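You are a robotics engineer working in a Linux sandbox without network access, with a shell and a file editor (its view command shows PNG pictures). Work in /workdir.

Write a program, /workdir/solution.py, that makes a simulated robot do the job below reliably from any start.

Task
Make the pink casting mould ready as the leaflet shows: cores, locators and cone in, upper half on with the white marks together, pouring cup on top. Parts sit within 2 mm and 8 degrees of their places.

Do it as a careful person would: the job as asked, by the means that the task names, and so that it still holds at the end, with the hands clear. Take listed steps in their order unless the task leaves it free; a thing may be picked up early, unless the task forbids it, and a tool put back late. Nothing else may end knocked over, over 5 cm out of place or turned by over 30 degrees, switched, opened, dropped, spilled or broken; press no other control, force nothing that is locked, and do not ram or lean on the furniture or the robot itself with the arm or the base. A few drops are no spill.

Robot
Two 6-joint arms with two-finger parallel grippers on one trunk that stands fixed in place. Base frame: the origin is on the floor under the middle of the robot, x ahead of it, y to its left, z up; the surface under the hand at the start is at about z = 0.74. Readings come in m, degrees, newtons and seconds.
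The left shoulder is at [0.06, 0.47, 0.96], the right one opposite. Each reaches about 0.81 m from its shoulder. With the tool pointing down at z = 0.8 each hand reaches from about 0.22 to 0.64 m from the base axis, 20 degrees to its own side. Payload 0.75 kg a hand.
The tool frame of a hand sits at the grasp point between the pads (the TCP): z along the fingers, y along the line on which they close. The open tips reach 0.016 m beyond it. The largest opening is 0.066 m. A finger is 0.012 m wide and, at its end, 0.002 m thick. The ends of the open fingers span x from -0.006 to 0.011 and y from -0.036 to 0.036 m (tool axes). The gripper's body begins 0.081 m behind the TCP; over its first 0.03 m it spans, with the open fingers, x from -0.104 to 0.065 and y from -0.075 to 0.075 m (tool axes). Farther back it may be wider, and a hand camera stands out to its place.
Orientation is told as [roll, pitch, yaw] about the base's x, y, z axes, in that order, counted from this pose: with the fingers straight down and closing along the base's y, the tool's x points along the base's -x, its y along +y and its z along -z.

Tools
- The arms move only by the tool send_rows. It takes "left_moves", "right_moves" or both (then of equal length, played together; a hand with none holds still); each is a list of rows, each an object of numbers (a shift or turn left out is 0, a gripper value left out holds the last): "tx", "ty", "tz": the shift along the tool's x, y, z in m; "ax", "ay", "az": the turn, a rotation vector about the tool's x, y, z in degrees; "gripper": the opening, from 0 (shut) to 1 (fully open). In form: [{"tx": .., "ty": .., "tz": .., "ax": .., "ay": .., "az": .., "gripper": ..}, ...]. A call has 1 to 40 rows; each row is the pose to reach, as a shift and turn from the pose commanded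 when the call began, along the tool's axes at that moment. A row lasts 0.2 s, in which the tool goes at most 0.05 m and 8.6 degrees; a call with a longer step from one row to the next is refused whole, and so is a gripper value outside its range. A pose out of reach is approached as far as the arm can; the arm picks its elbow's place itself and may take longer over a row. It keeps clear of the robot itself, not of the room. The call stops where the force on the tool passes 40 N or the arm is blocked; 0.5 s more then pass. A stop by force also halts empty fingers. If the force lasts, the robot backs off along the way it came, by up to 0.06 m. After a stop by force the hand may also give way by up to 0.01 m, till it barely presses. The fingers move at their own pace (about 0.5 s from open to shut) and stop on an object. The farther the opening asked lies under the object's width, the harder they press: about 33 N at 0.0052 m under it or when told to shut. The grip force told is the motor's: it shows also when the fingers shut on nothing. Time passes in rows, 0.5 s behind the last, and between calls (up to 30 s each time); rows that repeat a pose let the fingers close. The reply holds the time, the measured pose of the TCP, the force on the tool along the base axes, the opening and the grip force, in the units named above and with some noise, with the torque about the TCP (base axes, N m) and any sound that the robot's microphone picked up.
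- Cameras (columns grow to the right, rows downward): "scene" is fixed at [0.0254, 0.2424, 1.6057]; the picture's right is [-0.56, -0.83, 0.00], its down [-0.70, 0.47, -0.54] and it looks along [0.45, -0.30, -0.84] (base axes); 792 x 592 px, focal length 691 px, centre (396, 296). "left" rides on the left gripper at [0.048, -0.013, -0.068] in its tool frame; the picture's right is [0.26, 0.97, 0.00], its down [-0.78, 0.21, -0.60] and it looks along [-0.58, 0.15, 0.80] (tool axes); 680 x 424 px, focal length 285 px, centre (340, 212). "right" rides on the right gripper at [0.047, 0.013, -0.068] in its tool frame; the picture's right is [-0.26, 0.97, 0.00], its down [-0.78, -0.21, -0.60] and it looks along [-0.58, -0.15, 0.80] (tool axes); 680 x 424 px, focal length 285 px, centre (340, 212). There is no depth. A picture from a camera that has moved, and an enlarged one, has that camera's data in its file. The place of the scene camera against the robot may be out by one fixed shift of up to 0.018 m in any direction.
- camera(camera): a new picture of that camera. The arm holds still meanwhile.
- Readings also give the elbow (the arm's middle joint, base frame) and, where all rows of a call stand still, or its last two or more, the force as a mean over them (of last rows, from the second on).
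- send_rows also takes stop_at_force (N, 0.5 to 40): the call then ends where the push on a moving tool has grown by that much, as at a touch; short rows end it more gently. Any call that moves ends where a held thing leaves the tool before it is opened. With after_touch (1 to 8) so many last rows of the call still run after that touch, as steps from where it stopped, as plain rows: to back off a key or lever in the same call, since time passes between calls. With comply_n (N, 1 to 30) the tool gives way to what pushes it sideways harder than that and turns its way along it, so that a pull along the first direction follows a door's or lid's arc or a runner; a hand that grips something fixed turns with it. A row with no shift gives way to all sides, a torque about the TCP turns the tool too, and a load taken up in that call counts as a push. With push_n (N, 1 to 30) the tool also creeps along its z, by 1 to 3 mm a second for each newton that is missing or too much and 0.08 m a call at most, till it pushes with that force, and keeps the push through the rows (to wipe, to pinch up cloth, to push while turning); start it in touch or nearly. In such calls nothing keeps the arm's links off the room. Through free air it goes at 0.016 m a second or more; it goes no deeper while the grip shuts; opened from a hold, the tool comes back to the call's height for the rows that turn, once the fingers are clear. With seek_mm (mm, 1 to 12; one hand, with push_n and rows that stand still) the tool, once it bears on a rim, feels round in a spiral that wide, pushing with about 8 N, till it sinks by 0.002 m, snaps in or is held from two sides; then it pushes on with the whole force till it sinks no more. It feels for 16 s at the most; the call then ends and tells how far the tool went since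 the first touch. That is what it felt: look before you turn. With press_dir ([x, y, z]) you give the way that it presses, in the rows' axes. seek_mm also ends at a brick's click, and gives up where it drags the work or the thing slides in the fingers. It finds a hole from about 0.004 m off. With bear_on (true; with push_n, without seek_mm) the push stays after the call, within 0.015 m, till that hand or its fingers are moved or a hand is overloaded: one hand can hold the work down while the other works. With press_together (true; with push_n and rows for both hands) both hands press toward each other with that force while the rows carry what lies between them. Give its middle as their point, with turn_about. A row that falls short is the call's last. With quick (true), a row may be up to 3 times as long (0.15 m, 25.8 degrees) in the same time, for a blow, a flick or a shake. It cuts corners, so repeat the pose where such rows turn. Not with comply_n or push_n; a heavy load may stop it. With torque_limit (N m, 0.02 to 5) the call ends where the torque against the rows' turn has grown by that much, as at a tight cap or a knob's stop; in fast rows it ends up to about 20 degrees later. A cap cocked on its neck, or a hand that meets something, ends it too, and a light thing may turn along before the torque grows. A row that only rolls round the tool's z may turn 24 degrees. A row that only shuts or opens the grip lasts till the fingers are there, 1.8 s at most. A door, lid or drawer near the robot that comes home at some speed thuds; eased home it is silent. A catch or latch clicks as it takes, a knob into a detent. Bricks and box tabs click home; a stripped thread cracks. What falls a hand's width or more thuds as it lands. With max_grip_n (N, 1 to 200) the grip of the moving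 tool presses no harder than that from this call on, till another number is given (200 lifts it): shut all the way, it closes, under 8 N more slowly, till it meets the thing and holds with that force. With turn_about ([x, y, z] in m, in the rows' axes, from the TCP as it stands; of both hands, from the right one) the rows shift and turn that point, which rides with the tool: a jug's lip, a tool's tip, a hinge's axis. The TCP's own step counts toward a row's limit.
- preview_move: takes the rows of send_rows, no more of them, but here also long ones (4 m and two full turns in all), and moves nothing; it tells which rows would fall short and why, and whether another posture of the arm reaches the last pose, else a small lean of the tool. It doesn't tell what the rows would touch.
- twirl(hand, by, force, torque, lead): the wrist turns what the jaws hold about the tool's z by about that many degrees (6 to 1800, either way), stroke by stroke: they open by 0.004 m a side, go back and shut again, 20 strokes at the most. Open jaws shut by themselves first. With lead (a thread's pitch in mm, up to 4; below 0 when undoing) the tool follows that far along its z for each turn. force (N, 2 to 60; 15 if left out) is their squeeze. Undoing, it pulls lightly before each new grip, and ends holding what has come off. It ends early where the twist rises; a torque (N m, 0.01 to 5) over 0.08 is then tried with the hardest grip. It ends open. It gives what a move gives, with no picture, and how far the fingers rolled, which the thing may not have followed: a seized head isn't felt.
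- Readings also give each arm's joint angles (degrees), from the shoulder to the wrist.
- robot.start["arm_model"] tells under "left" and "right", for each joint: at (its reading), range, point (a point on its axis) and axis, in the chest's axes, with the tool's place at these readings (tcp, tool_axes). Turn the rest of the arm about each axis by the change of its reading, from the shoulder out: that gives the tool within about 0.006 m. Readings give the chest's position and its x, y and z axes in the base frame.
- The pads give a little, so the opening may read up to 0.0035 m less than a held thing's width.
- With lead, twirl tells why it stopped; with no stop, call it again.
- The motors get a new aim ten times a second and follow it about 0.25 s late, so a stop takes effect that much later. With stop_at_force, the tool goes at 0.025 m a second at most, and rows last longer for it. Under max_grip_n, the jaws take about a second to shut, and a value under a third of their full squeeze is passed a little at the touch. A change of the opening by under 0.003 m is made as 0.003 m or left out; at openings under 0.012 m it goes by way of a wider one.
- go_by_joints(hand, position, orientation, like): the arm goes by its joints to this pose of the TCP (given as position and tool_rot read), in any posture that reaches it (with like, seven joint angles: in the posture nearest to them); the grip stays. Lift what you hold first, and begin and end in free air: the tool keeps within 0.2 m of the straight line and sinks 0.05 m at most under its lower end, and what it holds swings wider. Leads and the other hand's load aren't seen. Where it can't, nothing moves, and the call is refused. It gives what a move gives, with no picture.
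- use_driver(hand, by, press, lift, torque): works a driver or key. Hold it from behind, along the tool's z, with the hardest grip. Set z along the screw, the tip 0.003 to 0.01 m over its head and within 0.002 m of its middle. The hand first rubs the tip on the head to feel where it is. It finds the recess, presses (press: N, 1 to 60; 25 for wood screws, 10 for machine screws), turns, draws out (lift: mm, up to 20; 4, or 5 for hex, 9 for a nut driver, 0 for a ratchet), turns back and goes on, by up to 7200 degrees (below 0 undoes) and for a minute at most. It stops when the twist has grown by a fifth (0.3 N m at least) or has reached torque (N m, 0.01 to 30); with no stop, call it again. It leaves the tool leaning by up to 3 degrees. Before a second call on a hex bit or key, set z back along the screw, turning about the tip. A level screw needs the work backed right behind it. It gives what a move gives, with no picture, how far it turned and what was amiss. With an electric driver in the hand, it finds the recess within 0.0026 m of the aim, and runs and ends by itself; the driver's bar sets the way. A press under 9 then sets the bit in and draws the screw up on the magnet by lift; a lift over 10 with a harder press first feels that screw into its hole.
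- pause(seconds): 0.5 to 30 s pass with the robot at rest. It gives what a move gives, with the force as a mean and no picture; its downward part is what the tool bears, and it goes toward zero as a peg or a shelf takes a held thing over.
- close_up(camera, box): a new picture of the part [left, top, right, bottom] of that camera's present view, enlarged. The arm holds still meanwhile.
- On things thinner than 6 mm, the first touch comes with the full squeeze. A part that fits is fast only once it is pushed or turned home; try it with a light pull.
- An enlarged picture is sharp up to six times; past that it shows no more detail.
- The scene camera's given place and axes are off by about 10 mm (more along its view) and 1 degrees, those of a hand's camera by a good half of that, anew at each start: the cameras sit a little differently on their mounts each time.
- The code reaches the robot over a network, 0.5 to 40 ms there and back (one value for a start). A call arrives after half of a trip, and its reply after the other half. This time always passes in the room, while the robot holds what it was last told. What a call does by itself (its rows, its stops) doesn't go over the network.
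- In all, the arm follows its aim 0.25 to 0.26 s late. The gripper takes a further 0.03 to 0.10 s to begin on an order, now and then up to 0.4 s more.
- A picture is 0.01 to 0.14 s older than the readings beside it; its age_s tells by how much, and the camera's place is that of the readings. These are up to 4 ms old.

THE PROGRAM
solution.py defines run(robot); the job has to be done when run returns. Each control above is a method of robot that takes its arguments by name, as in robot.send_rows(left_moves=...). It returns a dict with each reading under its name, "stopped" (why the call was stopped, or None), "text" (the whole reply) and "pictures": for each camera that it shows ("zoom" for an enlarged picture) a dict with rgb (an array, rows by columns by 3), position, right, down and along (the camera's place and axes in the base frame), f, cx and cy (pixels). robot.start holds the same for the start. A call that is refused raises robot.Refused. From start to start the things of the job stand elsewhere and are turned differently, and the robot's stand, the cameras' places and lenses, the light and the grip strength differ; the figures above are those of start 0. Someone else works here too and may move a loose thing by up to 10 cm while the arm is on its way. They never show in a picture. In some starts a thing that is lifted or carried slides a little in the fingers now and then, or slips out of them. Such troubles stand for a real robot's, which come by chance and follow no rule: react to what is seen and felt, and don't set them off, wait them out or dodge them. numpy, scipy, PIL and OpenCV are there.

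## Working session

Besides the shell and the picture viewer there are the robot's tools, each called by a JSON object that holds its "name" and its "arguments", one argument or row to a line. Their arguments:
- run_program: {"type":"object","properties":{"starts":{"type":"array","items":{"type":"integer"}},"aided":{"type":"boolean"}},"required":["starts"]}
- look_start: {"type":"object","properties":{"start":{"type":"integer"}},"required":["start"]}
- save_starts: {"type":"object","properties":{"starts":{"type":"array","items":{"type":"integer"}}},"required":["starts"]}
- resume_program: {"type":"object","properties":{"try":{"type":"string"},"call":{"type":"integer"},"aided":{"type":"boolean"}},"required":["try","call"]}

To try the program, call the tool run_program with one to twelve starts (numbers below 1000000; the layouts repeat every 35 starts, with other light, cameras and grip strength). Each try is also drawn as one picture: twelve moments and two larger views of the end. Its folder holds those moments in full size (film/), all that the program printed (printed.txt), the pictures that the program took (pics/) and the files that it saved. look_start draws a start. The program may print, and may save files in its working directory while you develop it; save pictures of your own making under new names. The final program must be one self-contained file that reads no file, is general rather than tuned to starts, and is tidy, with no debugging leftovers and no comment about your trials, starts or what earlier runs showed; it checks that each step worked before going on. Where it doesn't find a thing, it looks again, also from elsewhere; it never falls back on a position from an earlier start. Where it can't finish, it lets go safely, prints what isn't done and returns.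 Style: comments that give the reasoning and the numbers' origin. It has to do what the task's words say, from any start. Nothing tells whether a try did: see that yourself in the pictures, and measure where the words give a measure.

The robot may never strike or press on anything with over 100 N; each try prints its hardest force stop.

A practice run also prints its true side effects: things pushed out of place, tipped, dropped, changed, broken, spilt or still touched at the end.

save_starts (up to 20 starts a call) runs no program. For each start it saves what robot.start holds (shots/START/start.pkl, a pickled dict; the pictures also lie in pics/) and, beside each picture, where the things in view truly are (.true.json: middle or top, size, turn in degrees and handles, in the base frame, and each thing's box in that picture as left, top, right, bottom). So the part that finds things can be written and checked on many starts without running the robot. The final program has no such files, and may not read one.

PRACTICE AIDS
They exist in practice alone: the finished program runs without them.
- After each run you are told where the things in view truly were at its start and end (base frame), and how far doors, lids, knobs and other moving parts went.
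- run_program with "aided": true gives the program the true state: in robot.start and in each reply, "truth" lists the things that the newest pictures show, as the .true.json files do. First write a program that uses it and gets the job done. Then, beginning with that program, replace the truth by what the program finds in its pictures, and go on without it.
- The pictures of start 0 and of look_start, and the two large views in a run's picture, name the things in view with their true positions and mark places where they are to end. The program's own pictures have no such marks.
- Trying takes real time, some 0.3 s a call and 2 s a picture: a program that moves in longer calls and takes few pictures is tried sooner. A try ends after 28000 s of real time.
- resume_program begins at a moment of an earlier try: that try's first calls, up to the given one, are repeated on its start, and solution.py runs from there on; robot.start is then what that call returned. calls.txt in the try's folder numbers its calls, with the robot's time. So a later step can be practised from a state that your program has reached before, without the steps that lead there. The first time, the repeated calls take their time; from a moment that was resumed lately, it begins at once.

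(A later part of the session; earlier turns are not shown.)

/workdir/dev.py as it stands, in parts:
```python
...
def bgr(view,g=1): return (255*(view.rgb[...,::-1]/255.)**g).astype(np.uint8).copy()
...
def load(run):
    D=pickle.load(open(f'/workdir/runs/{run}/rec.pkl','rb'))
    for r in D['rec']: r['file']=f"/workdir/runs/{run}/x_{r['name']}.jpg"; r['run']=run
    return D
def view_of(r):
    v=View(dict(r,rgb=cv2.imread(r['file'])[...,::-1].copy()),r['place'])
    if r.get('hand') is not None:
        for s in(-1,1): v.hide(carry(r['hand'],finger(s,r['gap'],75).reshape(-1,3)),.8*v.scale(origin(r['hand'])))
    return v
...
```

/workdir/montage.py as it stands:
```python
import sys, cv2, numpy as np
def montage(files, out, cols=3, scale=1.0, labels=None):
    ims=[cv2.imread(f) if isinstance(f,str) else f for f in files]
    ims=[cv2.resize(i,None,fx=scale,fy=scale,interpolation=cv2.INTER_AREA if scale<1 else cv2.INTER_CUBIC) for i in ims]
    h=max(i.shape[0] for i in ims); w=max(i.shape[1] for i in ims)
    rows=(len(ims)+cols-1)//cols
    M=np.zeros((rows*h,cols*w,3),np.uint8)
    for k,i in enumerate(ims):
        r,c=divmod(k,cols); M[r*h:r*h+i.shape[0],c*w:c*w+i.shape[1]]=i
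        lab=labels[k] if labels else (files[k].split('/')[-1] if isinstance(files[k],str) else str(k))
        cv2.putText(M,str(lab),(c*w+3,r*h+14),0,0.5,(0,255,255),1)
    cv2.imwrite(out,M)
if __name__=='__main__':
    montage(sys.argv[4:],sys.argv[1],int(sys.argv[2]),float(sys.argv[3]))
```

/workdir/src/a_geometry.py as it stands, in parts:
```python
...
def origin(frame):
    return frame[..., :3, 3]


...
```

```bash
cd /workdir && cat src/d_arm.py
```

```text
# ---------------------------------------------------------------------------
# Calibration. The hands truly lie some millimetres and degrees from where they
# are read, so each sight of the lower half corrects a model of the arm (a Kalman
# filter): a shift of its base, an offset of each joint, and one of the hand.
# ---------------------------------------------------------------------------

TIPS_FROM_TCP = shift(3, 0, 16.5)
ARM_DOUBT = [5, 5, 5, 1, 1.5, 1.5, 3, 3, 1, 1, 1, 1, 1, 5]
MOULD_DOUBT = [300, 300, 90]


class Calibration:
    """The state holds 14 numbers for each arm, then x, y and heading of the lower half."""

    def __init__(self):
        self.state = np.zeros(31)
        self.doubt = np.diag(np.array(ARM_DOUBT * 2 + MOULD_DOUBT, float)**2)

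    @staticmethod
    def terms(side, state):
        own = state[..., :14] if side == "left" else state[..., 14:28]
        offsets = np.concatenate([own[..., 3:8], 0 * own[..., :1]], -1)
        return shift_to(own[..., :3]), offsets, TIPS_FROM_TCP @ nudged(np.eye(4), own[..., 8:])

    def hand(self, side, angles, state=None):
        base, offsets, tips = self.terms(side, self.state if state is None else state)
        return base @ tcp_of(side, angles + offsets) @ tips

    def angles(self, side, hand):
        base, offsets, tips = self.terms(side, self.state)
        return angles_of(side, inverse(base) @ hand @ inverse(tips)) - offsets

    def mould(self, state=None):
        x, y, turn = (self.state if state is None else state)[..., 28:].T
        return shift(x, y, MOULD_TOP) @ about(Z, turn)

    def release_mould(self, frame):
        """The lower half may have moved: start its place afresh from this frame."""
        self.state[28:] = [*origin(frame)[:2], heading(frame[:3, X])]
        self.doubt[28:], self.doubt[:, 28:] = 0, 0
        self.doubt[28:, 28:] = np.diag(np.array(MOULD_DOUBT, float)**2)

    def learn(self, side, angles, mould, spread):
        """Take in a sight of the lower half; False if it can't have stayed where it was."""
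        seen = inverse(self.hand(side, angles)) @ mould
        # The arm is not quite rigid: 0.4 mm and 0.15 degrees are left over in any such model.
        loose = 0.4 + 0.002 * length(origin(seen))
        noise = 0.3 * spread + np.diag([loose**2] * 3 + [0.15**2] * 3)
        state = self.state
        for _ in range(3):
            tried = state + np.vstack([np.zeros(31), 0.01 * np.eye(31)])
            misses = step_between(self.mould(tried), self.hand(side, angles, tried) @ seen)
            slopes = (misses[1:] - misses[0]).T / 0.01
            miss = misses[0] + slopes @ (self.state - state)
            weight = np.linalg.inv(slopes @ self.doubt @ slopes.T + noise)
            gain = self.doubt @ slopes.T @ weight
            state = self.state - gain @ miss
        if miss @ weight @ miss > 45:
            return False
        self.state, self.doubt = state, self.doubt - gain @ slopes @ self.doubt
        self.doubt[:28, :28] += np.diag((0.01 * np.array(ARM_DOUBT * 2))**2)
        return True


# ---------------------------------------------------------------------------
# Moving an arm
# ---------------------------------------------------------------------------

WIDEST_GAP = 66.0
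# A soft joint with friction rests short of its command by a + b * torque + way * (c + d * |torque|)
# degrees, where way is the sign of its last motion. These are typical a, b, c and d, from the
# difference of command and reading; each move refines them.
USUAL_LAG = [[0, 0, 0.15, 0, 0], [-0.4, -0.16, 0.2, 0.14, 0], [0, -0.1, 0.15, 0.08, 0],
             [0, -0.7, 0.15, 0, 0], [0, -0.7, 0.22, 0, 0], [0, 0, 0.22, 0, 0]]
STILL = np.array([0.025, 0.04, 0.05, 0.1, 0.1, 0.2])


class Blocked(Exception):
    """The arm was stopped on its way."""


def usual_mount(side):
    """The hand camera's place in the hand's frame, as the robot's description gives it."""
    sign = 1 if side == "left" else -1
    right, along = unit(np.array([[0.256 * sign, 0.967, 0], [-0.576, 0.153 * sign, 0.803]]))
    down = unit(np.cross(along, right))
    axes = np.stack([np.cross(down, along), down, along], -1)
    return inverse(TIPS_FROM_TCP) @ frame_of([47.3, -12.6 * sign, -68], axes)


class Arm:
    def __init__(self, robot, side, calibration):
        self.robot, self.side, self.calibration = robot, side, calibration
        self.mount = usual_mount(side)
        self.lag = np.array(USUAL_LAG, float)
        self.lag_doubt = np.tile(np.diag([0.2, 0.05, 0.1, 0.03, 0.2])**2, (6, 1, 1))
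        self.way = np.zeros(6)
        self.load = 0.0
        self.read(robot.start)
        self.aim = self.angles

    def read(self, reply):
        turn = Rotation.from_euler("xyz", reply[f"{self.side}_tool_rot"], degrees=True).as_matrix()
        tcp = frame_of(1000 * np.array(reply[f"{self.side}_position"]), turn) @ FINGERS_DOWN
        self.angles = angles_of(self.side, tcp)
        self.gap = 1000 * reply[f"{self.side}_finger_gap"]
        self.reply = reply

    @property
    def hand(self):
        return self.calibration.hand(self.side, self.angles)

    def angles_for(self, hand):
        return self.calibration.angles(self.side, hand)

    def lag_terms(self, angles, way):
        torque = gravity_torques(self.side, angles, self.load)
        one = np.ones_like(torque)
        return np.stack([one, torque, way * one, way * abs(torque), one], -1)

    def forget_ripple(self, steps):
        """The last term is the friction's local ripple, which fades over some degrees of travel."""
        kept = np.exp(-abs(steps).sum(0) / 5 - 0.1)
        self.lag[:, 4] *= kept
        self.lag_doubt[:, 4] *= kept[:, None]
        self.lag_doubt[:, :, 4] *= kept[:, None]
        self.lag_doubt[:, 4, 4] += (1 - kept**2) * 0.2**2

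    def learn_lag(self, moved):
        terms = self.lag_terms(self.angles, self.way)
        misses = self.aim - self.angles - (self.lag * terms).sum(1)
        # A joint that stuck tells something only if it was pulled harder than thought needed.
        telling = (self.way != 0) & ((moved * self.way > 0.05) | (misses * self.way > 0))
        for joint in np.flatnonzero(telling):
            doubt, term = self.lag_doubt[joint], terms[joint]
            gain = doubt @ term / (term @ doubt @ term + 0.1**2)
            self.lag[joint] += gain * misses[joint].clip(-0.8, 0.8)
            doubt -= np.outer(gain, term @ doubt)

    def send(self, aims, gap=None, **options):
        """Command these joint angles one after the other, in rows within the robot's limits."""
        rows = []
        for start, end in zip([self.aim, *aims], aims):
            step = step_between(tcp_of(self.side, start), tcp_of(self.side, end))
            count = int(max(length(step[:3]) / 44, length(step[3:]) / 7.6)) + 1
            rows += list(np.linspace(start, end, count + 1)[1:])
        # 20 rows turn the tool by less than half a turn, which keeps their rotation vectors unique.
        for first in range(0, len(rows), 20):
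            part = np.array(rows[first:first + 20])
            tools = inverse(tcp_of(self.side, self.aim)) @ tcp_of(self.side, part)
            steps = step_between(np.eye(4), tools) / [1000, 1000, 1000, 1, 1, 1]
            moves = [dict(zip(("tx", "ty", "tz", "ax", "ay", "az"), step)) for step in steps.tolist()]
            if gap is not None:
                moves[0]["gripper"] = float(np.clip(gap / WIDEST_GAP, 0, 1))
            self.read(self.robot.send_rows(**{f"{self.side}_moves": moves}, **options))
            self.aim = part[-1]
            if self.reply["stopped"]:
                self.aim = self.angles
                raise Blocked(self.reply["stopped"])

    def follow(self, path, gap=None, free=True, **options):
        """Go along these joint angles, with each command ahead of its joint by the lag.

        A joint that is to stay is commanded to the middle of its friction, where it sticks.
        """
        before = self.angles
        steps = np.diff(np.vstack([before, path]), axis=0)
        ways = np.sign(steps) * (abs(steps).sum(0) > STILL)
        self.way = ways[-1]
        self.forget_ripple(steps)
        aims = path + (self.lag_terms(path, ways) * self.lag).sum(-1)
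        self.send([*aims, aims[-1]], gap, **options)
        if free:
            self.learn_lag(self.angles - before)

    def settle(self, hand, tolerance, tries=5):
        """Correct till the fingertips are within the tolerance sideways and twice that in height."""
        for _ in range(tries):
            miss = step_between(self.hand, hand)
            turned = length(miss[3:]) > 1.5
            if length(miss[:3] * [1, 1, 0.5]) < tolerance and not turned:
                return
            if turned:
                self.follow(self.angles_for(hand)[None])
                continue
            # The three big joints alone make up for a small error of the wrist.
            near = self.calibration.hand(self.side, self.angles + 0.01 * np.eye(6)[:3])
            slopes = (origin(near) - origin(self.hand)).T / 0.01
            step = np.linalg.solve(slopes.T @ slopes + 0.05 * np.eye(3), slopes.T @ miss[:3])
            self.follow((self.angles + np.r_[step, 0, 0, 0])[None])

    def line(self, hand, pace=10.0, gap=None, **options):
        """Go straight to a pose of the hand, by `pace` mm a row."""
        step = step_between(self.hand, hand)
        count = int(max(length(step[:3]) / pace, length(step[3:]) / 5)) + 1
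        shares = np.linspace(0, 1, count + 1)[1:, None]
        self.follow(self.angles_for(nudged(self.hand, shares * step)), gap, **options)

    def grip(self, gap, **options):
        self.send([self.aim], gap, **options)

    def picture(self, point=None, size=None):
        """A view with the fingers masked; with a point, enlarged to `size` mm around it."""
        place = self.hand @ self.mount
        if point is None:
            picture = self.robot.camera(camera=self.side)["pictures"][self.side]
        else:
            whole = View(self.robot.start["pictures"][self.side], place)
            frame = np.array(whole.free.shape[::-1], float)
            half = frame / 2 * np.clip(size * whole.scale(point) / frame[1], 1 / 6, 1)
            middle = np.clip(whole.pixels(point), half, frame - half)
            box = np.r_[middle - half, middle + half].clip(0, np.tile(frame, 2))
            picture = self.robot.close_up(camera=self.side, box=box.tolist())["pictures"]["zoom"]
        view = View(picture, place)
        for side in (-1, 1):
            corners = carry(self.hand, finger(side, self.gap, 75).reshape(-1, 3))
            view.hide(corners, 0.8 * view.scale(origin(self.hand)))
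        return view

    def find_mount(self):
        """Fit the open fingertips in the hand's own picture, which tells where the camera sits."""
        view = self.picture(origin(self.hand), 72)
        view.place, view.free[:] = self.mount, 1
        tips = Assembly([Solid(finger(side, self.gap, 16), 0.8) for side in (-1, 1)])
        fits = [fit_solid(tips, shift(x, y, z), [view], np.eye(6)[:3] * 3, 2)
                for x, y, z in zip(*grid([-8, 0, 8], [-8, 0, 8], [-8, 0, 8]))]
        frame, _ = max(fits, key=lambda fit: fit[1])
        frame, score = fit_solid(tips, frame, [view], np.diag([1, 1, 1, 0.4, 0.4, 0.4]), 5, 0.6)
        self.mount = inverse(frame) @ self.mount
        return score
```

```bash
cd /workdir && cat src/e_space.py src/f_plan.py
```

```text
# ---------------------------------------------------------------------------
# Free space
# ---------------------------------------------------------------------------

def hand_points(gap):
    """Points on the fingers, the camera and the gripper's body, in the hand's frame."""
    points = []
    for side in (-1, 1):
        for back in (1e-3, 5, 10, 16, 24, 34, 46, 60, 78):
            ring = finger(side, gap, back)[0]
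            points += [ring, (ring + np.roll(ring, 1, 0)) / 2]
    # The robot's description gives the body's extent; the camera is a 36 mm cube at its place.
    points.append(np.stack(grid(np.linspace(-45, 62, 6), np.linspace(-75, 75, 9), [-97]), -1))
    points.append(np.stack(grid([30, 45, 60], np.linspace(-32, 32, 5), [-78]), -1))
    points.append(np.stack(grid([-107, -85, -65], [-30, -10, 10, 30], [-110, -135]), -1))
    return np.concatenate(points)


class HeightMap:
    """How high things stand on the table, in cells of 2 mm."""

    CORNER = np.array([0.0, -800.0])

    def __init__(self):
        self.heights = np.full((800, 500), TABLE_TOP, np.float32)

    def cells(self, points):
        return ((np.asarray(points)[..., :2] - self.CORNER) / 2).round().astype(np.int32)

    def add(self, corners, margin=0.0):
        """Raise the ground under the hull of these points to the highest of them."""
        mask = np.zeros(self.heights.shape, np.uint8)
        hull = cv2.convexHull(self.cells(corners))
        cv2.fillConvexPoly(mask, hull, 1)
        if margin >= 2:
            cv2.polylines(mask, [hull], True, 1, int(margin))
        np.maximum(self.heights, np.float32(corners[:, Z].max()), out=self.heights, where=mask > 0)

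    def at(self, points):
        cells = self.cells(points).clip(0, [499, 799])
        return self.heights[cells[..., 1], cells[..., 0]]

    def clearance(self, hands, points):
        """For each pose of the hand, how far its lowest point stays above what is under it."""
        placed = carry(hands, points)
        return (placed[..., Z] - self.at(placed)).min(-1)


def strain(angles):
    """A cost that grows as a posture nears a joint's limit; infinite beyond it."""
    room = np.minimum(angles - LOWEST_ANGLES, HIGHEST_ANGLES - angles)
    cost = (((15 - room).clip(0) / 15)**2).sum(-1)
    return np.where((room > 0).all(-1), cost, np.inf)


def travel(arm, hand, ground, gap=None, held=None, margin=15.0):
    """Go to a pose by the joints, which avoids the wrist's singularity, lifted where needed."""
    goal = arm.angles_for(hand)
    points = np.concatenate([hand_points(arm.gap), hand_points(arm.gap if gap is None else gap)])
    if held is not None:
        points = np.concatenate([points, held])
    points = np.concatenate([points + offset for offset in np.r_[np.eye(3), -np.eye(3)] * [5, 5, 0]])
    step = step_between(arm.hand, hand)
    count = int(max(length(step[:3]) / 8, abs(goal - arm.angles).max() / 2)) + 2
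    hands = arm.calibration.hand(arm.side, np.linspace(arm.angles, goal, count))
    room = ground.clearance(hands, points)
    lifts = (np.minimum(margin, np.linspace(room[0], room[-1], count)) - room).clip(0)
    # A ramp of 8 mm a step on both sides of each lift keeps the way smooth.
    apart = abs(np.arange(count) - np.arange(count)[:, None])
    lifts = (lifts - 8 * (apart - 1).clip(0)).max(1).clip(0)
    path = arm.angles_for(shift(z=lifts) @ hands)
    pace = 3 if held is None else 2
    kept = np.r_[np.arange(0 if lifts[0] > 2 else 1, count - 1)[::pace], count - 1]
    arm.follow(np.vstack([path[kept], goal]) if lifts[-1] > 0 else path[kept], gap)


def viewpoints(arm, target, distance, ground, gap=WIDEST_GAP):
    """Poses that show the target just ahead of the fingertips: hands, sight lines and costs."""
    yaws, pitches = grid(np.arange(0, 360, 15.0), np.arange(-30, 51, 10.0))
    hands = hand_frame(np.zeros(3), yaws, pitches)
    ray = unit([8, 0, 0] - origin(arm.mount))
    sights = hands[:, :3, :3] @ ray
    hands = shift_to(target - distance * sights - hands[:, :3, :3] @ origin(arm.mount)) @ hands
    angles = arm.angles_for(hands)
    costs = strain(angles) + abs(angles - arm.angles).max(1) / 200
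    costs[ground.clearance(hands, hand_points(gap)) < 12] = np.inf
    return hands, sights, costs


# ---------------------------------------------------------------------------
# Planning. A part goes from one pose to another if one arm can hold it in the
# same way at both. Where it can't go straight to its seat (it lies on its side,
# or only the other arm reaches the seat), it is set down and taken anew.
# ---------------------------------------------------------------------------

REGRASP_COST = 6.0


class Holds:
    """The ways to hold a kind of part: hand frames in the part's frame."""

    def __init__(self, kind):
        yaws, pitches = grid(np.arange(0, 360, 10.0), np.arange(-180, 180, 5.0))
        hands = hand_frame([0, 0, kind.grip_height], yaws, pitches)
        self.costs = np.where((kind is UPPER) & (abs(pitches) > 40), np.inf, 0.0)
        # Holds of a round part that differ only in yaw are the same hold.
        self.groups = np.arange(len(hands)) if kind.keyed else np.arange(len(hands)) % 72
        self.on_tip = np.zeros(len(hands), bool)
        if kind is DROP:
            # Its facets lie flat on the pads at 10 and 30 degrees; beyond, a pad meets the tip.
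            askew = abs(wrapped(2 * yaws)) / 2
            self.on_tip = askew > 30
            self.costs = np.select([self.on_tip, askew % 20 == 0], [2.0, 0.4], askew / 100)
            # Taken by its two ends it can be rolled to a side on which it is easier to take.
            sides, rolls = grid([-90.0, 90.0], np.arange(0, 360, 10.0))
            ends = shift(-1.5, 0, 11) @ about(Z, rolls) @ about(X, sides)
            hands = np.concatenate([hands, ends])
            self.costs = np.r_[self.costs, np.zeros(len(ends))]
            self.on_tip = np.r_[self.on_tip, np.zeros(len(ends), bool)]
            self.groups = np.arange(len(hands))
        gripped = kind.solid.corners[kind.solid.corners[:, Z] > 30 * (kind is UPPER) - 1]
        across = carry(inverse(hands), gripped)[..., Y]
        self.widths = np.ptp(across, axis=1)
        # The tips reach 2.5 mm past the part's axis, so that the pads bear on it, not their ends.
        self.hands = hands @ shift(0, (across.max(1) + across.min(1)) / 2, 2.5)


HOLDS = {kind: Holds(kind) for kind in LEAFLET_ORDER}


def opening_for(width):
    return np.minimum(width + 11, WIDEST_GAP)


def pose_costs(arm, hands, gap, ground):
    """How awkward these poses of the hand are; infinite where out of reach or too near a thing."""
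    tilts = 180 - lean(hands)
    costs = strain(arm.angles_for(hands)) + (tilts / 35)**2
    good = np.flatnonzero(np.isfinite(costs))
    costs[good] += strain(arm.angles_for(shift(z=35) @ hands[good])) / 4
    points = hand_points(gap)
    tips = points[:, Z] > -20
    for chunk in np.array_split(good, len(good) // 2000 + 1):
        placed = carry(hands[chunk], points)
        room = placed[..., Z] - ground.at(placed)
        body = room[:, ~tips].min(1, initial=99)
        blocked = (room[:, tips].min(1, initial=99) < 0) | (body < 6)
        costs[chunk] += np.where(blocked, np.inf, ((22 - body).clip(0) / 10)**2)
    return costs


def hold_costs(arm, kind, frames, ground):
    """The cost of each hold at each of these poses of the part."""
    holds = HOLDS[kind]
    up = frames[:, Z, :3]
    usable = ((up @ holds.hands[:, :3, Z].T < -np.cos(np.radians(51)))
              & (abs(up @ holds.hands[:, :3, Y].T) < np.sin(np.radians(6))) & np.isfinite(holds.costs))
    # A pad can take a drop core's tip only if that points well up from the table.
    usable &= ~holds.on_tip | (up[:, [X]] < -0.3) | (abs(up[:, [Z]]) > 0.9)
    which, how = np.nonzero(usable)
    costs = np.full(usable.shape, np.inf, np.float32)
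    gaps = 4 * np.ceil(opening_for(holds.widths[how]) / 4)
    for gap in np.unique(gaps):
        some = gaps == gap
        hands = frames[which[some]] @ holds.hands[how[some]]
        costs[which[some], how[some]] = pose_costs(arm, hands, gap, ground) + holds.costs[how[some]]
    return costs


def by_group(kind, costs):
    return costs if kind.keyed else costs.reshape(len(costs), -1, 72).min(1)


def variants(kind, frame):
    """The frames that describe the same pose; a round part is spun so that its y is level."""
    if not kind.keyed:
        frame = frame @ about(Z, heading(-frame[Z, :3]))
    return np.array([frame, kind.flipped(frame)] if kind.two_ended else [frame])


def plan_transfer(arms, kind, frame, seats, spots, ground):
    """The first step of the cheapest way to one of the seats, or None.

    Gives the arm, the hand's pose, the grip's width, the part's frame as it is meant to be held,
    the poses at which to put it (the seats first) and the cost that is left from each.
    """
    starts = variants(kind, frame)
    takes = [hold_costs(arm, kind, starts, ground) for arm in arms]
    targets, left = np.array(seats), np.zeros(len(seats))
    puts = [by_group(kind, hold_costs(arm, kind, targets, ground)) for arm in arms]

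    def onward():
        return [(put + left[:, None]).min(0) for put in puts]

    def totals():
        return np.array([take + rest[HOLDS[kind].groups] for take, rest in zip(takes, onward())])

    for rests in ([(0, 0)], [rest for rest in kind.rests if rest[0] == 90 and abs(rest[1]) < 70]):
        if totals().min() < REGRASP_COST * (1 if rests == [(0, 0)] else 2.5) or not len(spots):
            break
        yaws = np.arange(0, 360, 30.0) if kind.keyed or rests != [(0, 0)] else [0.0]
        spot, yaw, rest = grid(np.arange(len(spots)), yaws, np.arange(len(rests)))
        if not len(rest):
            break
        stages = kind.resting(spots[spot], yaw, *np.array(rests)[rest].T)
        puts = [np.vstack([put, by_group(kind, hold_costs(arm, kind, stages, ground))])
                for arm, put in zip(arms, puts)]
        targets, left = np.concatenate([targets, stages]), np.r_[left, np.full(len(stages), np.inf)]
        for _ in range(3):
            via = np.min([(put + rest).min(1) for put, rest in zip(puts, onward())], 0)
            left = np.minimum(left, via + REGRASP_COST)
    costs = totals()
    if not np.isfinite(costs.min()):
        return None
    arm, start, hold = np.unravel_index(costs.argmin(), costs.shape)
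    hand = starts[start] @ HOLDS[kind].hands[hold]
    return arms[arm], hand, HOLDS[kind].widths[hold], starts[start], targets, left


def plan_put(arm, kind, held, targets, left, ground):
    """The best target for the part as it truly sits in the hand: its number and pose, or None."""
    spins = about(Z, np.zeros(1) if kind.keyed else np.arange(0, 360, 5.0))
    which, spin = grid(np.flatnonzero(np.isfinite(left)), np.arange(len(spins)))
    frames = targets[which] @ spins[spin]
    hands = frames @ inverse(held)
    usable = (lean(hands) > 125) & (abs(hands[:, Z, Y]) < np.sin(np.radians(12)))
    which, frames, hands = which[usable], frames[usable], hands[usable]
    costs = pose_costs(arm, hands, opening_for(arm.gap), ground) + left[which]
    costs += abs(arm.angles_for(hands) - arm.angles).max(1, initial=0) / 400
    if not np.isfinite(costs).any():
        return None
    return which[costs.argmin()], frames[costs.argmin()]
```

```bash
cd /workdir && cat exp/rec.py exp/e7.py dev.py shp.py
```

```text
import pickle, time
np.set_printoptions(precision=2,suppress=True,linewidth=200)
REC=[]; TRUTH={}
def keep(view,name,arm=None,**k):
    cv2.imwrite(f'x_{name}.jpg',view.rgb[...,::-1],[cv2.IMWRITE_JPEG_QUALITY,97,cv2.IMWRITE_JPEG_SAMPLING_FACTOR,cv2.IMWRITE_JPEG_SAMPLING_FACTOR_444])
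    REC.append(dict(name=name,f=view.focal,cx=view.middle[0]+.5,cy=view.middle[1]+.5,place=view.place,hand=arm and arm.hand,gap=arm and arm.gap,side=arm and arm.side,angles=arm and arm.angles,truth=LAST.get('truth'),**k))
LAST={}; MOVES=[]
class Spy:
    def __init__(s,r): s.r=r; s.start=r.start; s.Refused=r.Refused; s.n=0
    def __getattr__(s,n):
        f=getattr(s.r,n)
        def g(**k):
            r=f(**k); s.n+=1
            extra=[l for l in r.get('text','').split('\n') if n in('send_rows','go_by_joints') and not l.startswith(('clock','left_','right_','chest'))]
            if extra and ' '.join(extra)[:25] not in LAST: print('TEXT',s.n,extra); LAST[' '.join(extra)[:25]]=1
            if 'truth' in r and r.get('pictures'): LAST['truth']=r['truth']
            return r
        return g
def dump(**k): pickle.dump(dict(rec=REC,moves=MOVES,**k),open('rec.pkl','wb'))
_follow=Arm.follow
def follow(s,path,*a,**k):
    b=s.angles; _follow(s,path,*a,**k); MOVES.append(dict(side=s.side,before=b,goal=path[-1],aim=s.aim,got=s.angles,way=s.way,load=s.load,force=s.reply[s.side+'_wrist_force']))
Arm.follow=follow
KN={'drop core':DROP,'round core':ROUND,'domed locator':LOCATOR,'spreader cone':CONE,'upper mould half':UPPER,'pouring cup':CUP}
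def sync(arm):
    r=arm.reply; arm.read(arm.robot.go_by_joints(hand=arm.side,position=r[arm.side+'_position'],orientation=r[arm.side+'_tool_rot'],like=r[arm.side+'_joint angles']))
def park(arm,ground): travel(arm,hand_frame([380,SHOULDERS[arm.side][Y]*.95,1000],0.,0.),ground,66)
def run(robot):
    robot=Spy(robot); cal=Calibration(); arms={s:Arm(robot,s,cal) for s in('left','right')}
    things={}
    def note():
        for t in LAST['truth']:
            if t['name'] in KN or 'mould' in t['name']: things[(t['name'],tuple(t['centre']))]=t
    LAST['truth']=robot.start['truth']; note()
    B=np.array([t for t in things.values() if t['name'] in('mould board','lower mould half')][-1]['centre'])*1000
    placed=[]
    def make_ground(skip=None):
        g=HeightMap(); g.add(np.array([[B[0]+a,B[1]+b,752] for a in(-120,120) for b in(-335,335)]),2)
        g.add(np.array([[B[0]+230,-350,1000],[B[0]+230,50,1000],[999,50,1000],[999,-350,1000.]]))
        g.add(B*[1,1,0]+[70,280,766]+level(np.arange(0,360,30.))*20,3)
        g.add(np.array([[200,B[1]+360,800],[700,B[1]+360,800],[700,700,800],[200,700,800.]]))
        if cal.state[28]: g.add(origin(cal.mould())+level(np.arange(0,360,10.))*90,0)
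        for t in things.values():
            if t is skip or t['name'] not in KN: continue
            k=KN[t['name']]; c=np.array(t['centre'])*1000
            g.add(np.r_[c[:2],t['foot_top_z'][1]*1000]+level(np.arange(0,360,20.))*(k.radius if t['tilt']<5 else k.radius+5),3)
        for k,f in placed: g.add(carry(cal.mould()@f,k.solid.corners),3)
        return g
    ground=make_ground()
    for a in arms.values(): sync(a); a.find_mount()
    park(arms['left'],ground)
    def sight(a,v,span=35):
        f=None
        if cal.state[28]: f=track_engraving(v,cal.mould(),(2,1.5,.8,.6)) if span==0 else None
        if cal.state[28] and f is None: f=track_engraving(v,match_engraving(v,cal.mould(),35,(-8,-4,0,4,8)))
        if f is None: f=find_lower_half(v)
        if f is None: print('mould not seen'); return None
        if not cal.state[28]: cal.release_mould(f[0])
        if not cal.learn(a.side,a.angles,*f): print('mould moved',step_between(cal.mould(),f[0])); cal.release_mould(f[0]); cal.learn(a.side,a.angles,*f)
        return f[0]
    for side in('right','left'):
        a=arms[side]; seen=[]
        for d in (280,200,260,200,170):
            h,s,c=viewpoints(a,origin(cal.mould()) if cal.state[28] else B,d,ground); q=a.angles_for(h)
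            c=c+(angle_between(s,[0,0,-1])/45)**4
            for q0 in seen: c=c+3*np.exp(-(length(q-q0)/70)**2)
            j=np.argmin(c); seen.append(q[j]); travel(a,h[j],ground,66); sight(a,a.picture()); note()
        park(a,ground)
    off=origin(cal.mould())-np.array([t for t in things.values() if t['name']=='lower mould half'][0]['centre'])*1000-[0,0,10]
    cur=None; n=0
    def show(name,v,a,kind,f):
        keep(v,name,a,kind=kind.name,frame=f)
    def in_hand(a,kind,held,name,wide=1.):
        f=a.hand@held; v=a.picture(carry(f,kind.middle[None])[0],40); ax=a.hand[:3,:3]; z=np.zeros(3)
        fr=[np.r_[ax[:,0]*1.5,z],np.r_[ax[:,2]*1.5,z],np.r_[ax[:,1]*.4,z],np.r_[z,ax[:,1]*5],np.r_[z,np.cross(ax[:,1],f[:3,2])*1.5]]+[np.r_[z,f[:3,2]*8]]*kind.keyed
        f2,sc=fit_solid(kind.solid,f,[v],np.array(fr)*wide,6,.6); show(name,v,a,kind,f2); h2=inverse(a.hand)@f2
        print('   in hand %s %.2f'%(name,sc),step_between(held@shift_to(kind.middle),h2@shift_to(kind.middle)),'gap',a.gap); return h2
    for kind in (CONE,DROP,ROUND,LOCATOR):
        free=list(kind.seats)
        for key,t in list(things.items()):
            if KN.get(t['name']) is not kind or t['tilt']>5: continue
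            n+=1; ground=make_ground(t); c=np.array(t['centre'])*1000+off
            f=shift(c[0],c[1],t['foot_top_z'][0]*1000)
            plan=plan_transfer(list(arms.values()),kind,f@about(Z,t['yaw']+90.),[cal.mould()@s for s in free],np.zeros((0,3)),ground)
            if plan is None: print(n,kind.name,'no direct plan'); continue
            a=plan[0]
            if cur not in(None,a): park(cur,ground)
            cur=a; g2=make_ground()
            h,s,cst=viewpoints(a,c,150,g2); j=np.argmin(cst+((angle_between(s,[0,0,-1])-25)/25)**2+abs(a.angles_for(h)-a.angles_for(plan[1])).max(1)/60); travel(a,h[j],g2,66); v=a.picture(c,60)
            f,sc=max([fit_solid(kind.solid,f@about(Z,y),[v],np.diag([3,3,.5,0,0,8.])[[0,1,2]+[5]*kind.keyed],5,.55) for y in (np.arange(0,360,30.) if kind.keyed else [0.])],key=lambda x:x[1])
            show(f'{n}a',v,a,kind,f); print(n,kind.name,'seen %.2f'%sc,origin(f)-c,'yaw',round(heading(f[:3,0])-t['yaw']) if kind.keyed else '')
            if sc<.3: continue
            plan=plan_transfer([a],kind,f,[cal.mould()@s for s in free],np.zeros((0,3)),ground)
            if plan is None: continue
            a,hand,width,f,targets,left=plan
            travel(a,shift(z=25)@hand,g2,opening_for(width)); a.line(hand,7); e=step_between(hand,a.hand); a.settle(hand,1.2,2)
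            print('   grasp',a.side,'tilt %.0f'%(180-lean(hand)),'camdown' if hand[2,0]<0 else 'camup',e[:3],step_between(hand,a.hand)[:3])
            held=inverse(a.hand)@f; a.grip(0,max_grip_n=GRIP); del things[key]
            a.line(shift(z=30)@a.hand,8); held=in_hand(a,kind,held,f'{n}b')
            put=plan_put(a,kind,held,targets,left,ground)
            if put is None: print('no put'); a.line(hand); a.grip(30); a.line(shift(z=30)@hand); continue
            i,goal=put; rel=inverse(cal.mould())@goal
            travel(a,shift(z=kind.depth+14)@goal@inverse(held),ground,held=carry(held,kind.solid.corners))
            def look(tag):
                nonlocal held
                held=in_hand(a,kind,held,f'{n}{tag}',.4); v=a.picture(); v.hide(carry(a.hand@held,kind.solid.corners),2)
                before=a.hand; m=sight(a,v,0); keep(v,f'{n}{tag}w',a,mould=m)
                if m is None: return cal.mould()@rel
                return a.hand@inverse(before)@m@rel
            goal=look('c'); hand=goal@inverse(held)
            a.line(shift(z=kind.depth+2)@hand,4); e=step_between(hand,a.hand); k0=robot.n; a.settle(shift(z=kind.depth+2)@hand,.5,4)
            print('   above',e,'->',step_between(hand,a.hand)[:3],robot.n-k0,'tries')
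            a.line(shift(z=1)@hand,2.5,free=False); print('   down',step_between(hand,a.hand),a.reply[a.side+'_wrist_force'])
            goal=look('d'); print('   RESULT',kind.name,step_between(goal,a.hand@held))
            a.grip(opening_for(width)); a.line(shift(z=30)@a.hand,8)
            v=a.picture(carry(goal,kind.middle[None])[0],45); show(f'{n}e',v,a,kind,goal)
            tt=min([u for u in LAST['truth'] if u['name']==t['name']] or [t],key=lambda u:length(np.array(u['centre'])*1000+off-origin(goal)))
            print('   TRUTH',np.array(tt['centre'])*1000+off-carry(goal,kind.middle[None])[0],tt['tilt'])
            placed.append((kind,free.pop(i)))
    dump(); print(robot.n,'calls')
GRIP=12
from core import *
import pickle, glob, time, os
from montage import montage
np.set_printoptions(precision=2,suppress=True,linewidth=200)
def draw(im,view,solid,frame,col=(0,255,0)):
    pts,sp=solid.outline(carry(inverse(frame),view.eye[None])[0])
    for p,s in zip(pts,sp):
        a,b=view.pixels(carry(frame,np.array([p-s*.3,p+s*.3])))
        if max(abs(a).max(),abs(b).max())<5000: cv2.line(im,tuple((a*16).astype(int)),tuple((b*16).astype(int)),col,1,cv2.LINE_AA,4)
    return im
def bgr(view,g=1): return (255*(view.rgb[...,::-1]/255.)**g).astype(np.uint8).copy()
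def given_place(p):
    U,_,V=np.linalg.svd(np.array([p['right'],p['down'],p['along']]).T); return frame_of(np.array(p['position'])*1000,U@V)
def load(run):
    D=pickle.load(open(f'/workdir/runs/{run}/rec.pkl','rb'))
    for r in D['rec']: r['file']=f"/workdir/runs/{run}/x_{r['name']}.jpg"; r['run']=run
    return D
def view_of(r):
    v=View(dict(r,rgb=cv2.imread(r['file'])[...,::-1].copy()),r['place'])
    if r.get('hand') is not None:
        for s in(-1,1): v.hide(carry(r['hand'],finger(s,r['gap'],75).reshape(-1,3)),.8*v.scale(origin(r['hand'])))
    return v
RUNS=[os.path.basename(d) for d in sorted(glob.glob('/workdir/runs/009_*')+glob.glob('/workdir/runs/010_*'))]
def pairs(name=None):
    out=[]
    for run in RUNS:
        R=[r for r in load(run)['rec'] if 'thing' in r]
        for a,b in zip(R[::2],R[1::2]):
            if 'tilt' in a['thing'] and a['thing']['name'] in ([name] if name else ('drop core','round core','domed locator','spreader cone','upper mould half','pouring cup')): out.append((a,b))
    return out
def crop(im,w=300,h=300): H,W=im.shape[:2]; return im[H//2-h//2:H//2+h//2,W//2-w//2:W//2+w//2]
from dev import *
from scipy.optimize import minimize
def drop(g,sp=1.2):
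    i0,h0,i1,h1,tw,tl,r=g
    def ring(i,z):
        a=np.arange(-120,121,40.); P=level(a)*(r-i)
        return np.vstack([P,[[-tl+i*1.0,tw*(1-i/6.5),0],[-tl+i*1.0,-tw*(1-i/6.5),0]]])+[0,0,z]
    return Solid([ring(i0,0),ring(0,h0),ring(0,22-h1),ring(i1,22)],sp)
def rnd(g): i0,h0,i1,h1,r=g; return turned_solid([(r-i0,0),(r,h0),(r,22-h1),(r-i1,22)])
def loc(g): i0,h0,r,h,H=g; return turned_solid([(r-i0,0),(r,h0)]+[(r*np.cos(a),h+(H-h)*np.sin(a)) for a in np.radians([0,18,36,54,72,86])])
def cone(g): i0,h0,r,h,rt=g; return turned_solid([(r-i0,0),(r,h0),(r,h),(rt,24)])
def cup(g):
    r0,hs,rs,h1,h2,R,ri=g
    return Assembly([turned_solid([(r0-1,0),(r0,1),(r0,hs-3)]),turned_solid([(rs,hs),(rs,h1),(R,h2),(R,46),(ri,46.01),(ri-.01,45)])])
def upper(g):
    R,rc,ri,ch=g
    return Assembly([turned_solid([(R,0),(R,20)],3),turned_solid([(rc,20),(rc,42-ch),(rc-ch,42),(ri,42.01),(ri-.01,41)])])
S={'drop core':(drop,[1.3,1.8,1.3,1.8,.75,11.5,6.5]),'round core':(rnd,[1.3,1.8,1.3,1.8,7]),'domed locator':(loc,[1,1,7,13,20]),'spreader cone':(cone,[1,1,13,12,2]),'pouring cup':(cup,[10.5,14,14,16,38,26,24.3]),'upper mould half':(upper,[89.8,18,11,1])}
def score(solid,frame,views):
    s=w=0
    for v in views:
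        p,sp=solid.outline(carry(inverse(frame),v.eye[None])[0]); p=carry(frame,p); n,z=v.normals(p,sp@frame[:3,:3].T); z=z*v.shows(p)
        d=np.c_[n[:,0]**2-n[:,1]**2,2*n[:,0]*n[:,1]]; s+=((sample(v.edges(0),v.pixels(p))*d).sum(1)*z).sum(); w+=z.sum()
    return s/w
def locate(solid,t,views):
    c=np.array(t['centre'])*1000; mid=shift_to(-solid.corners.mean(0)); H=[]
    isd=t['name']=='drop core'
    for yaw in (np.arange(0,360,20.) if t['tilt']>5 or isd else [0.]):
        for roll in (np.arange(0,360,45.) if isd and t['tilt']>5 else [0.]):
            H.append(shift_to(c)@about(Z,yaw)@about(Y,float(t['tilt']))@about(Z,roll)@mid)
    F=sorted([fit_solid(solid,h,views,np.diag([3,3,2,5,5,6.]),2) for h in H],key=lambda f:-f[1])[:5]
    F=[fit_solid(solid,f,views,np.diag([1,1,1,4,4,4.]),5,.6) for f,_ in F]
    return max(F,key=lambda f:f[1])
if __name__=='__main__':
  import sys
  ims=[]
  for name in sys.argv[1:]:
    mk,g0=S[name]; P=pairs(name); P=[p for p in P if p[0]['thing']['tilt']>5][:5]+[p for p in P if p[0]['thing']['tilt']<5][:4]
    for a,b in P:
        t=a['thing']; V=[view_of(a),view_of(b)]; f,sc=locate(mk(g0),t,V)
        def cost(x):
            V2=V[1]; keep=V2.place; V2.place=nudged(keep,np.r_[x[6:9],0,0,0]); 
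            try: return -score(mk(x[9:]),nudged(f,x[:6]*[1,1,1,3,3,3]),V)+.002*((x[9:]-g0)**2).sum()+.01*(x[6:9]**2).sum()
            finally: V2.place=keep
        x=np.r_[np.zeros(9),g0]; rng=np.random.default_rng(0); best=cost(x)
        for it in range(1500):
            d=rng.normal(size=len(x))*(rng.random(len(x))<.25)*rng.choice([.04,.1,.3,.6]); c=cost(x+d)
            if c<best: best=c;x=x+d
        print(name,a['run'],t['tilt'],'%.0f'%lean(f),'%.2f %.2f'%(sc,-best),x[9:],x[6:9])
        V[1].place=nudged(V[1].place,np.r_[x[6:9],0,0,0])
        if len(ims)<12 and t['tilt']>5: ims+=[crop(draw(bgr(v,.8),v,mk(x[9:]),nudged(f,x[:6]*[1,1,1,3,3,3])),250,280) for v in V]
  if ims: montage(ims,'v/m.png',6,1)
```

View /workdir/start0/pics/000_scene.png

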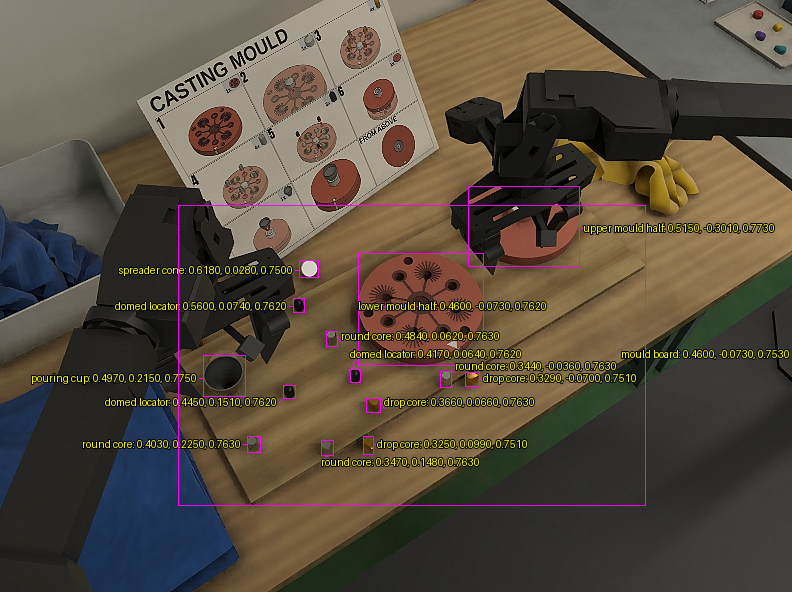

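```bash
cd /workdir && cat montage.py truth.py build.py; ls runs; ls runs/010_start16 | head -50; cat exp/e6.py; du -sh runs shots
```

```text
import sys, cv2, numpy as np
def montage(files, out, cols=3, scale=1.0, labels=None):
    ims=[cv2.imread(f) if isinstance(f,str) else f for f in files]
    ims=[cv2.resize(i,None,fx=scale,fy=scale,interpolation=cv2.INTER_AREA if scale<1 else cv2.INTER_CUBIC) for i in ims]
    h=max(i.shape[0] for i in ims); w=max(i.shape[1] for i in ims)
    rows=(len(ims)+cols-1)//cols
    M=np.zeros((rows*h,cols*w,3),np.uint8)
    for k,i in enumerate(ims):
        r,c=divmod(k,cols); M[r*h:r*h+i.shape[0],c*w:c*w+i.shape[1]]=i
        lab=labels[k] if labels else (files[k].split('/')[-1] if isinstance(files[k],str) else str(k))
        cv2.putText(M,str(lab),(c*w+3,r*h+14),0,0.5,(0,255,255),1)
    cv2.imwrite(out,M)
if __name__=='__main__':
    montage(sys.argv[4:],sys.argv[1],int(sys.argv[2]),float(sys.argv[3]))
import json
def start_truth(s):
    T={}
    for c in ['scene','left','right']:
        for t in json.load(open(f'/workdir/shots/{s}/pics/000_{c}.true.json'))['things']:
            T[(t['name'],tuple(t['centre']))]=t
    return list(T.values())
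"""build.py [experiment.py]: joins src/*.py into core.py, and with the job (or an experiment) into solution.py"""
import sys, glob
files=sorted(glob.glob('/workdir/src/*.py'))
core=''.join(open(f).read() for f in files)
open('/workdir/core.py','w').write(core)
open('/workdir/solution.py','w').write(core+''.join('\n\n'+open(f).read() for f in sys.argv[1:]))
003_start8
004_start8
005_start8
006_start6
006_start7
006_start9
007_start15
007_start29
007_start4
008_start15
008_start29
009_start20
009_start6
010_start0
010_start13
010_start16
010_start18
010_start2
010_start23
010_start31
010_start34
011_start18
011_start31
calls.txt
film
film.png
pics
printed.txt
rec.pkl
solution.py
x_m16.jpg
x_m17.jpg
x_m18.jpg
x_m19.jpg
x_m6.jpg
x_m7.jpg
x_m8.jpg
x_m9.jpg
x_p0_0.jpg
x_p0_1.jpg
x_p10_0.jpg
x_p10_1.jpg
x_p11_0.jpg
x_p11_1.jpg
x_p12_0.jpg
x_p12_1.jpg
x_p13_0.jpg
x_p13_1.jpg
x_p1_0.jpg
x_p1_1.jpg
x_p2_0.jpg
x_p2_1.jpg
x_p3_0.jpg
x_p3_1.jpg
x_p4_0.jpg
x_p4_1.jpg
x_p5_0.jpg
x_p5_1.jpg
x_p6_0.jpg
x_p6_1.jpg
x_p7_0.jpg
x_p7_1.jpg
x_p8_0.jpg
x_p8_1.jpg
x_p9_0.jpg
x_p9_1.jpg
x_s0.jpg
x_s1.jpg
x_s10.jpg
x_s11.jpg
x_s12.jpg
x_s13.jpg
x_s14.jpg
def sync(arm):
    r=arm.reply; arm.read(arm.robot.go_by_joints(hand=arm.side,position=r[arm.side+'_position'],orientation=r[arm.side+'_tool_rot'],like=r[arm.side+'_joint angles']))
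def park(arm,ground): travel(arm,hand_frame([380,SHOULDERS[arm.side][Y]*.95,1000],0.,0.),ground,66)
def run(robot):
    robot=Spy(robot); cal=Calibration(); arms={s:Arm(robot,s,cal) for s in('left','right')}
    ground=HeightMap(); ground.heights[:]=800
    T0=robot.start['truth']; bx=[t for t in T0 if t['name'] in('mould board','lower mould half')][0]['centre'][0]*1000
    ground.add(np.array([[bx+230,-350,1000],[bx+230,50,1000],[999,50,1000],[999,-350,1000.]]))
    for a in arms.values():
        sync(a); print(a.side,'mount %.2f'%a.find_mount(),step_between(usual_mount(a.side),a.mount))
    park(arms['left'],ground)
    known=False; k=0
    def sight(a,v):
        nonlocal known
        f=None
        if known: f=track_engraving(v,match_engraving(v,cal.mould(),35,(-8,-4,0,4,8)))
        if f is None: f=find_lower_half(v)
        if f is None: return None
        if not known: cal.release_mould(f[0]); known=True
        e=step_between(cal.mould(),f[0])
        ok=cal.learn(a.side,a.angles,*f)
        if not ok: cal.release_mould(f[0]); cal.learn(a.side,a.angles,*f)
        ok or print(a.side,ok,e); return f[0]
    things={}
    for side,ys in(('right',(-300,-80)),('left',(300,110))):
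        a=arms[side]
        for i,y in enumerate(ys):
            for x in (280,430,580)[::1-2*i]:
                h,s,c=viewpoints(a,np.array([x,y,750.]),300,ground); j=np.argmin(c+(angle_between(s,[0,0,-1])/30)**2)
                travel(a,h[j],ground,66); v=a.picture(); f=sight(a,v); keep(v,f's{k}',a,mould=f); k+=1
                for t in LAST['truth']: things[(t['name'],tuple(t['centre']))]=t
        seen=[]
        for d in (200,200,260,200):
            h,s,c=viewpoints(a,origin(cal.mould()),d,ground); q=a.angles_for(h)
            c=c+(angle_between(s,[0,0,-1])/45)**4
            for q0 in seen: c=c+3*np.exp(-(length(q-q0)/70)**2)
            j=np.argmin(c); seen.append(q[j]); travel(a,h[j],ground,66); v=a.picture(); f=sight(a,v); keep(v,f'm{k}',a,mould=f); k+=1
        park(a,ground)

    cur='left'
    L=[t for t in things.values() if t['name'] in('drop core','round core','domed locator','spreader cone','upper mould half','pouring cup')]
    L.sort(key=lambda t:-t['centre'][1])
    for n,t in enumerate(L):
        p=np.array(t['centre'])*1000; side='left' if p[1]>0 else 'right'
        if side!=cur: park(arms[cur],ground); cur=side
        a=arms[side]; big={'upper mould half':(260,240),'pouring cup':(190,100)}.get(t['name'],(155,60))
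        ground.heights[ground.heights<900]=778
        for u in L:
            if u['name'] in('upper mould half','pouring cup'): ground.add(np.array(u['centre'])*1000+level(np.arange(0,360,30.))*30+[0,0,25],4)
        first=None
        for i in range(2):
            h,s,c=viewpoints(a,p,big[0],ground); sl=angle_between(s,[0,0,-1])
            c=c+((sl-30)/25)**2 if first is None else c+((sl-35)/25)**2+((60-angle_between(s,first)).clip(0)/20)**2
            j=np.argmin(c)
            if not np.isfinite(c[j]): print('no view',t); break
            first=s[j]; travel(a,h[j],ground,66); keep(a.picture(p,big[1]),f'p{n}_{i}',a,thing=t)
    dump(cal=cal.state,mounts={s:a.mount for s,a in arms.items()},things=list(things.values()))
    print(robot.n,'calls')
692M	runs
156M	shots
```

```bash
cd /workdir && cat > t1.py <<'E'
from dev import *
import sys
D=load(sys.argv[1]); R=[r for r in D['rec'] if r['name'][0]=='s']
montage([bgr(view_of(r)) for r in R],'v/m.png',3,.8,[r['name']+r['side'] for r in R])
for r in R: print(r['name'],origin(r['place']),r['place'][:3,2])
E
python3 t1.py 010_start16
```

```text
s0 [ 308.64 -266.23 1048.32] [ 0.1  -0.16 -0.98]
s1 [ 426.97 -257.99 1044.22] [ 0.14 -0.29 -0.95]
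s2 [ 613.06 -328.54 1044.76] [-0.16 -0.1  -0.98]
s3 [ 593.96 -120.99 1042.56] [-0.2  -0.02 -0.98]
s4 [ 468.43  -66.21 1046.77] [-0.23 -0.22 -0.95]
s5 [ 307.26  -48.31 1048.  ] [-0.09 -0.3  -0.95]
s10 [ 263.16  277.98 1049.33] [ 0.27  0.15 -0.95]
s11 [ 435.65  273.15 1044.38] [ 0.07  0.3  -0.95]
s12 [ 605.88  337.29 1042.9 ] [-0.15  0.1  -0.98]
s13 [ 594.61  149.97 1045.67] [-0.17  0.06 -0.98]
s14 [ 447.81   89.46 1053.82] [-0.07  0.29 -0.95]
s15 [ 285.53   82.44 1048.52] [ 0.09  0.29 -0.95]
```

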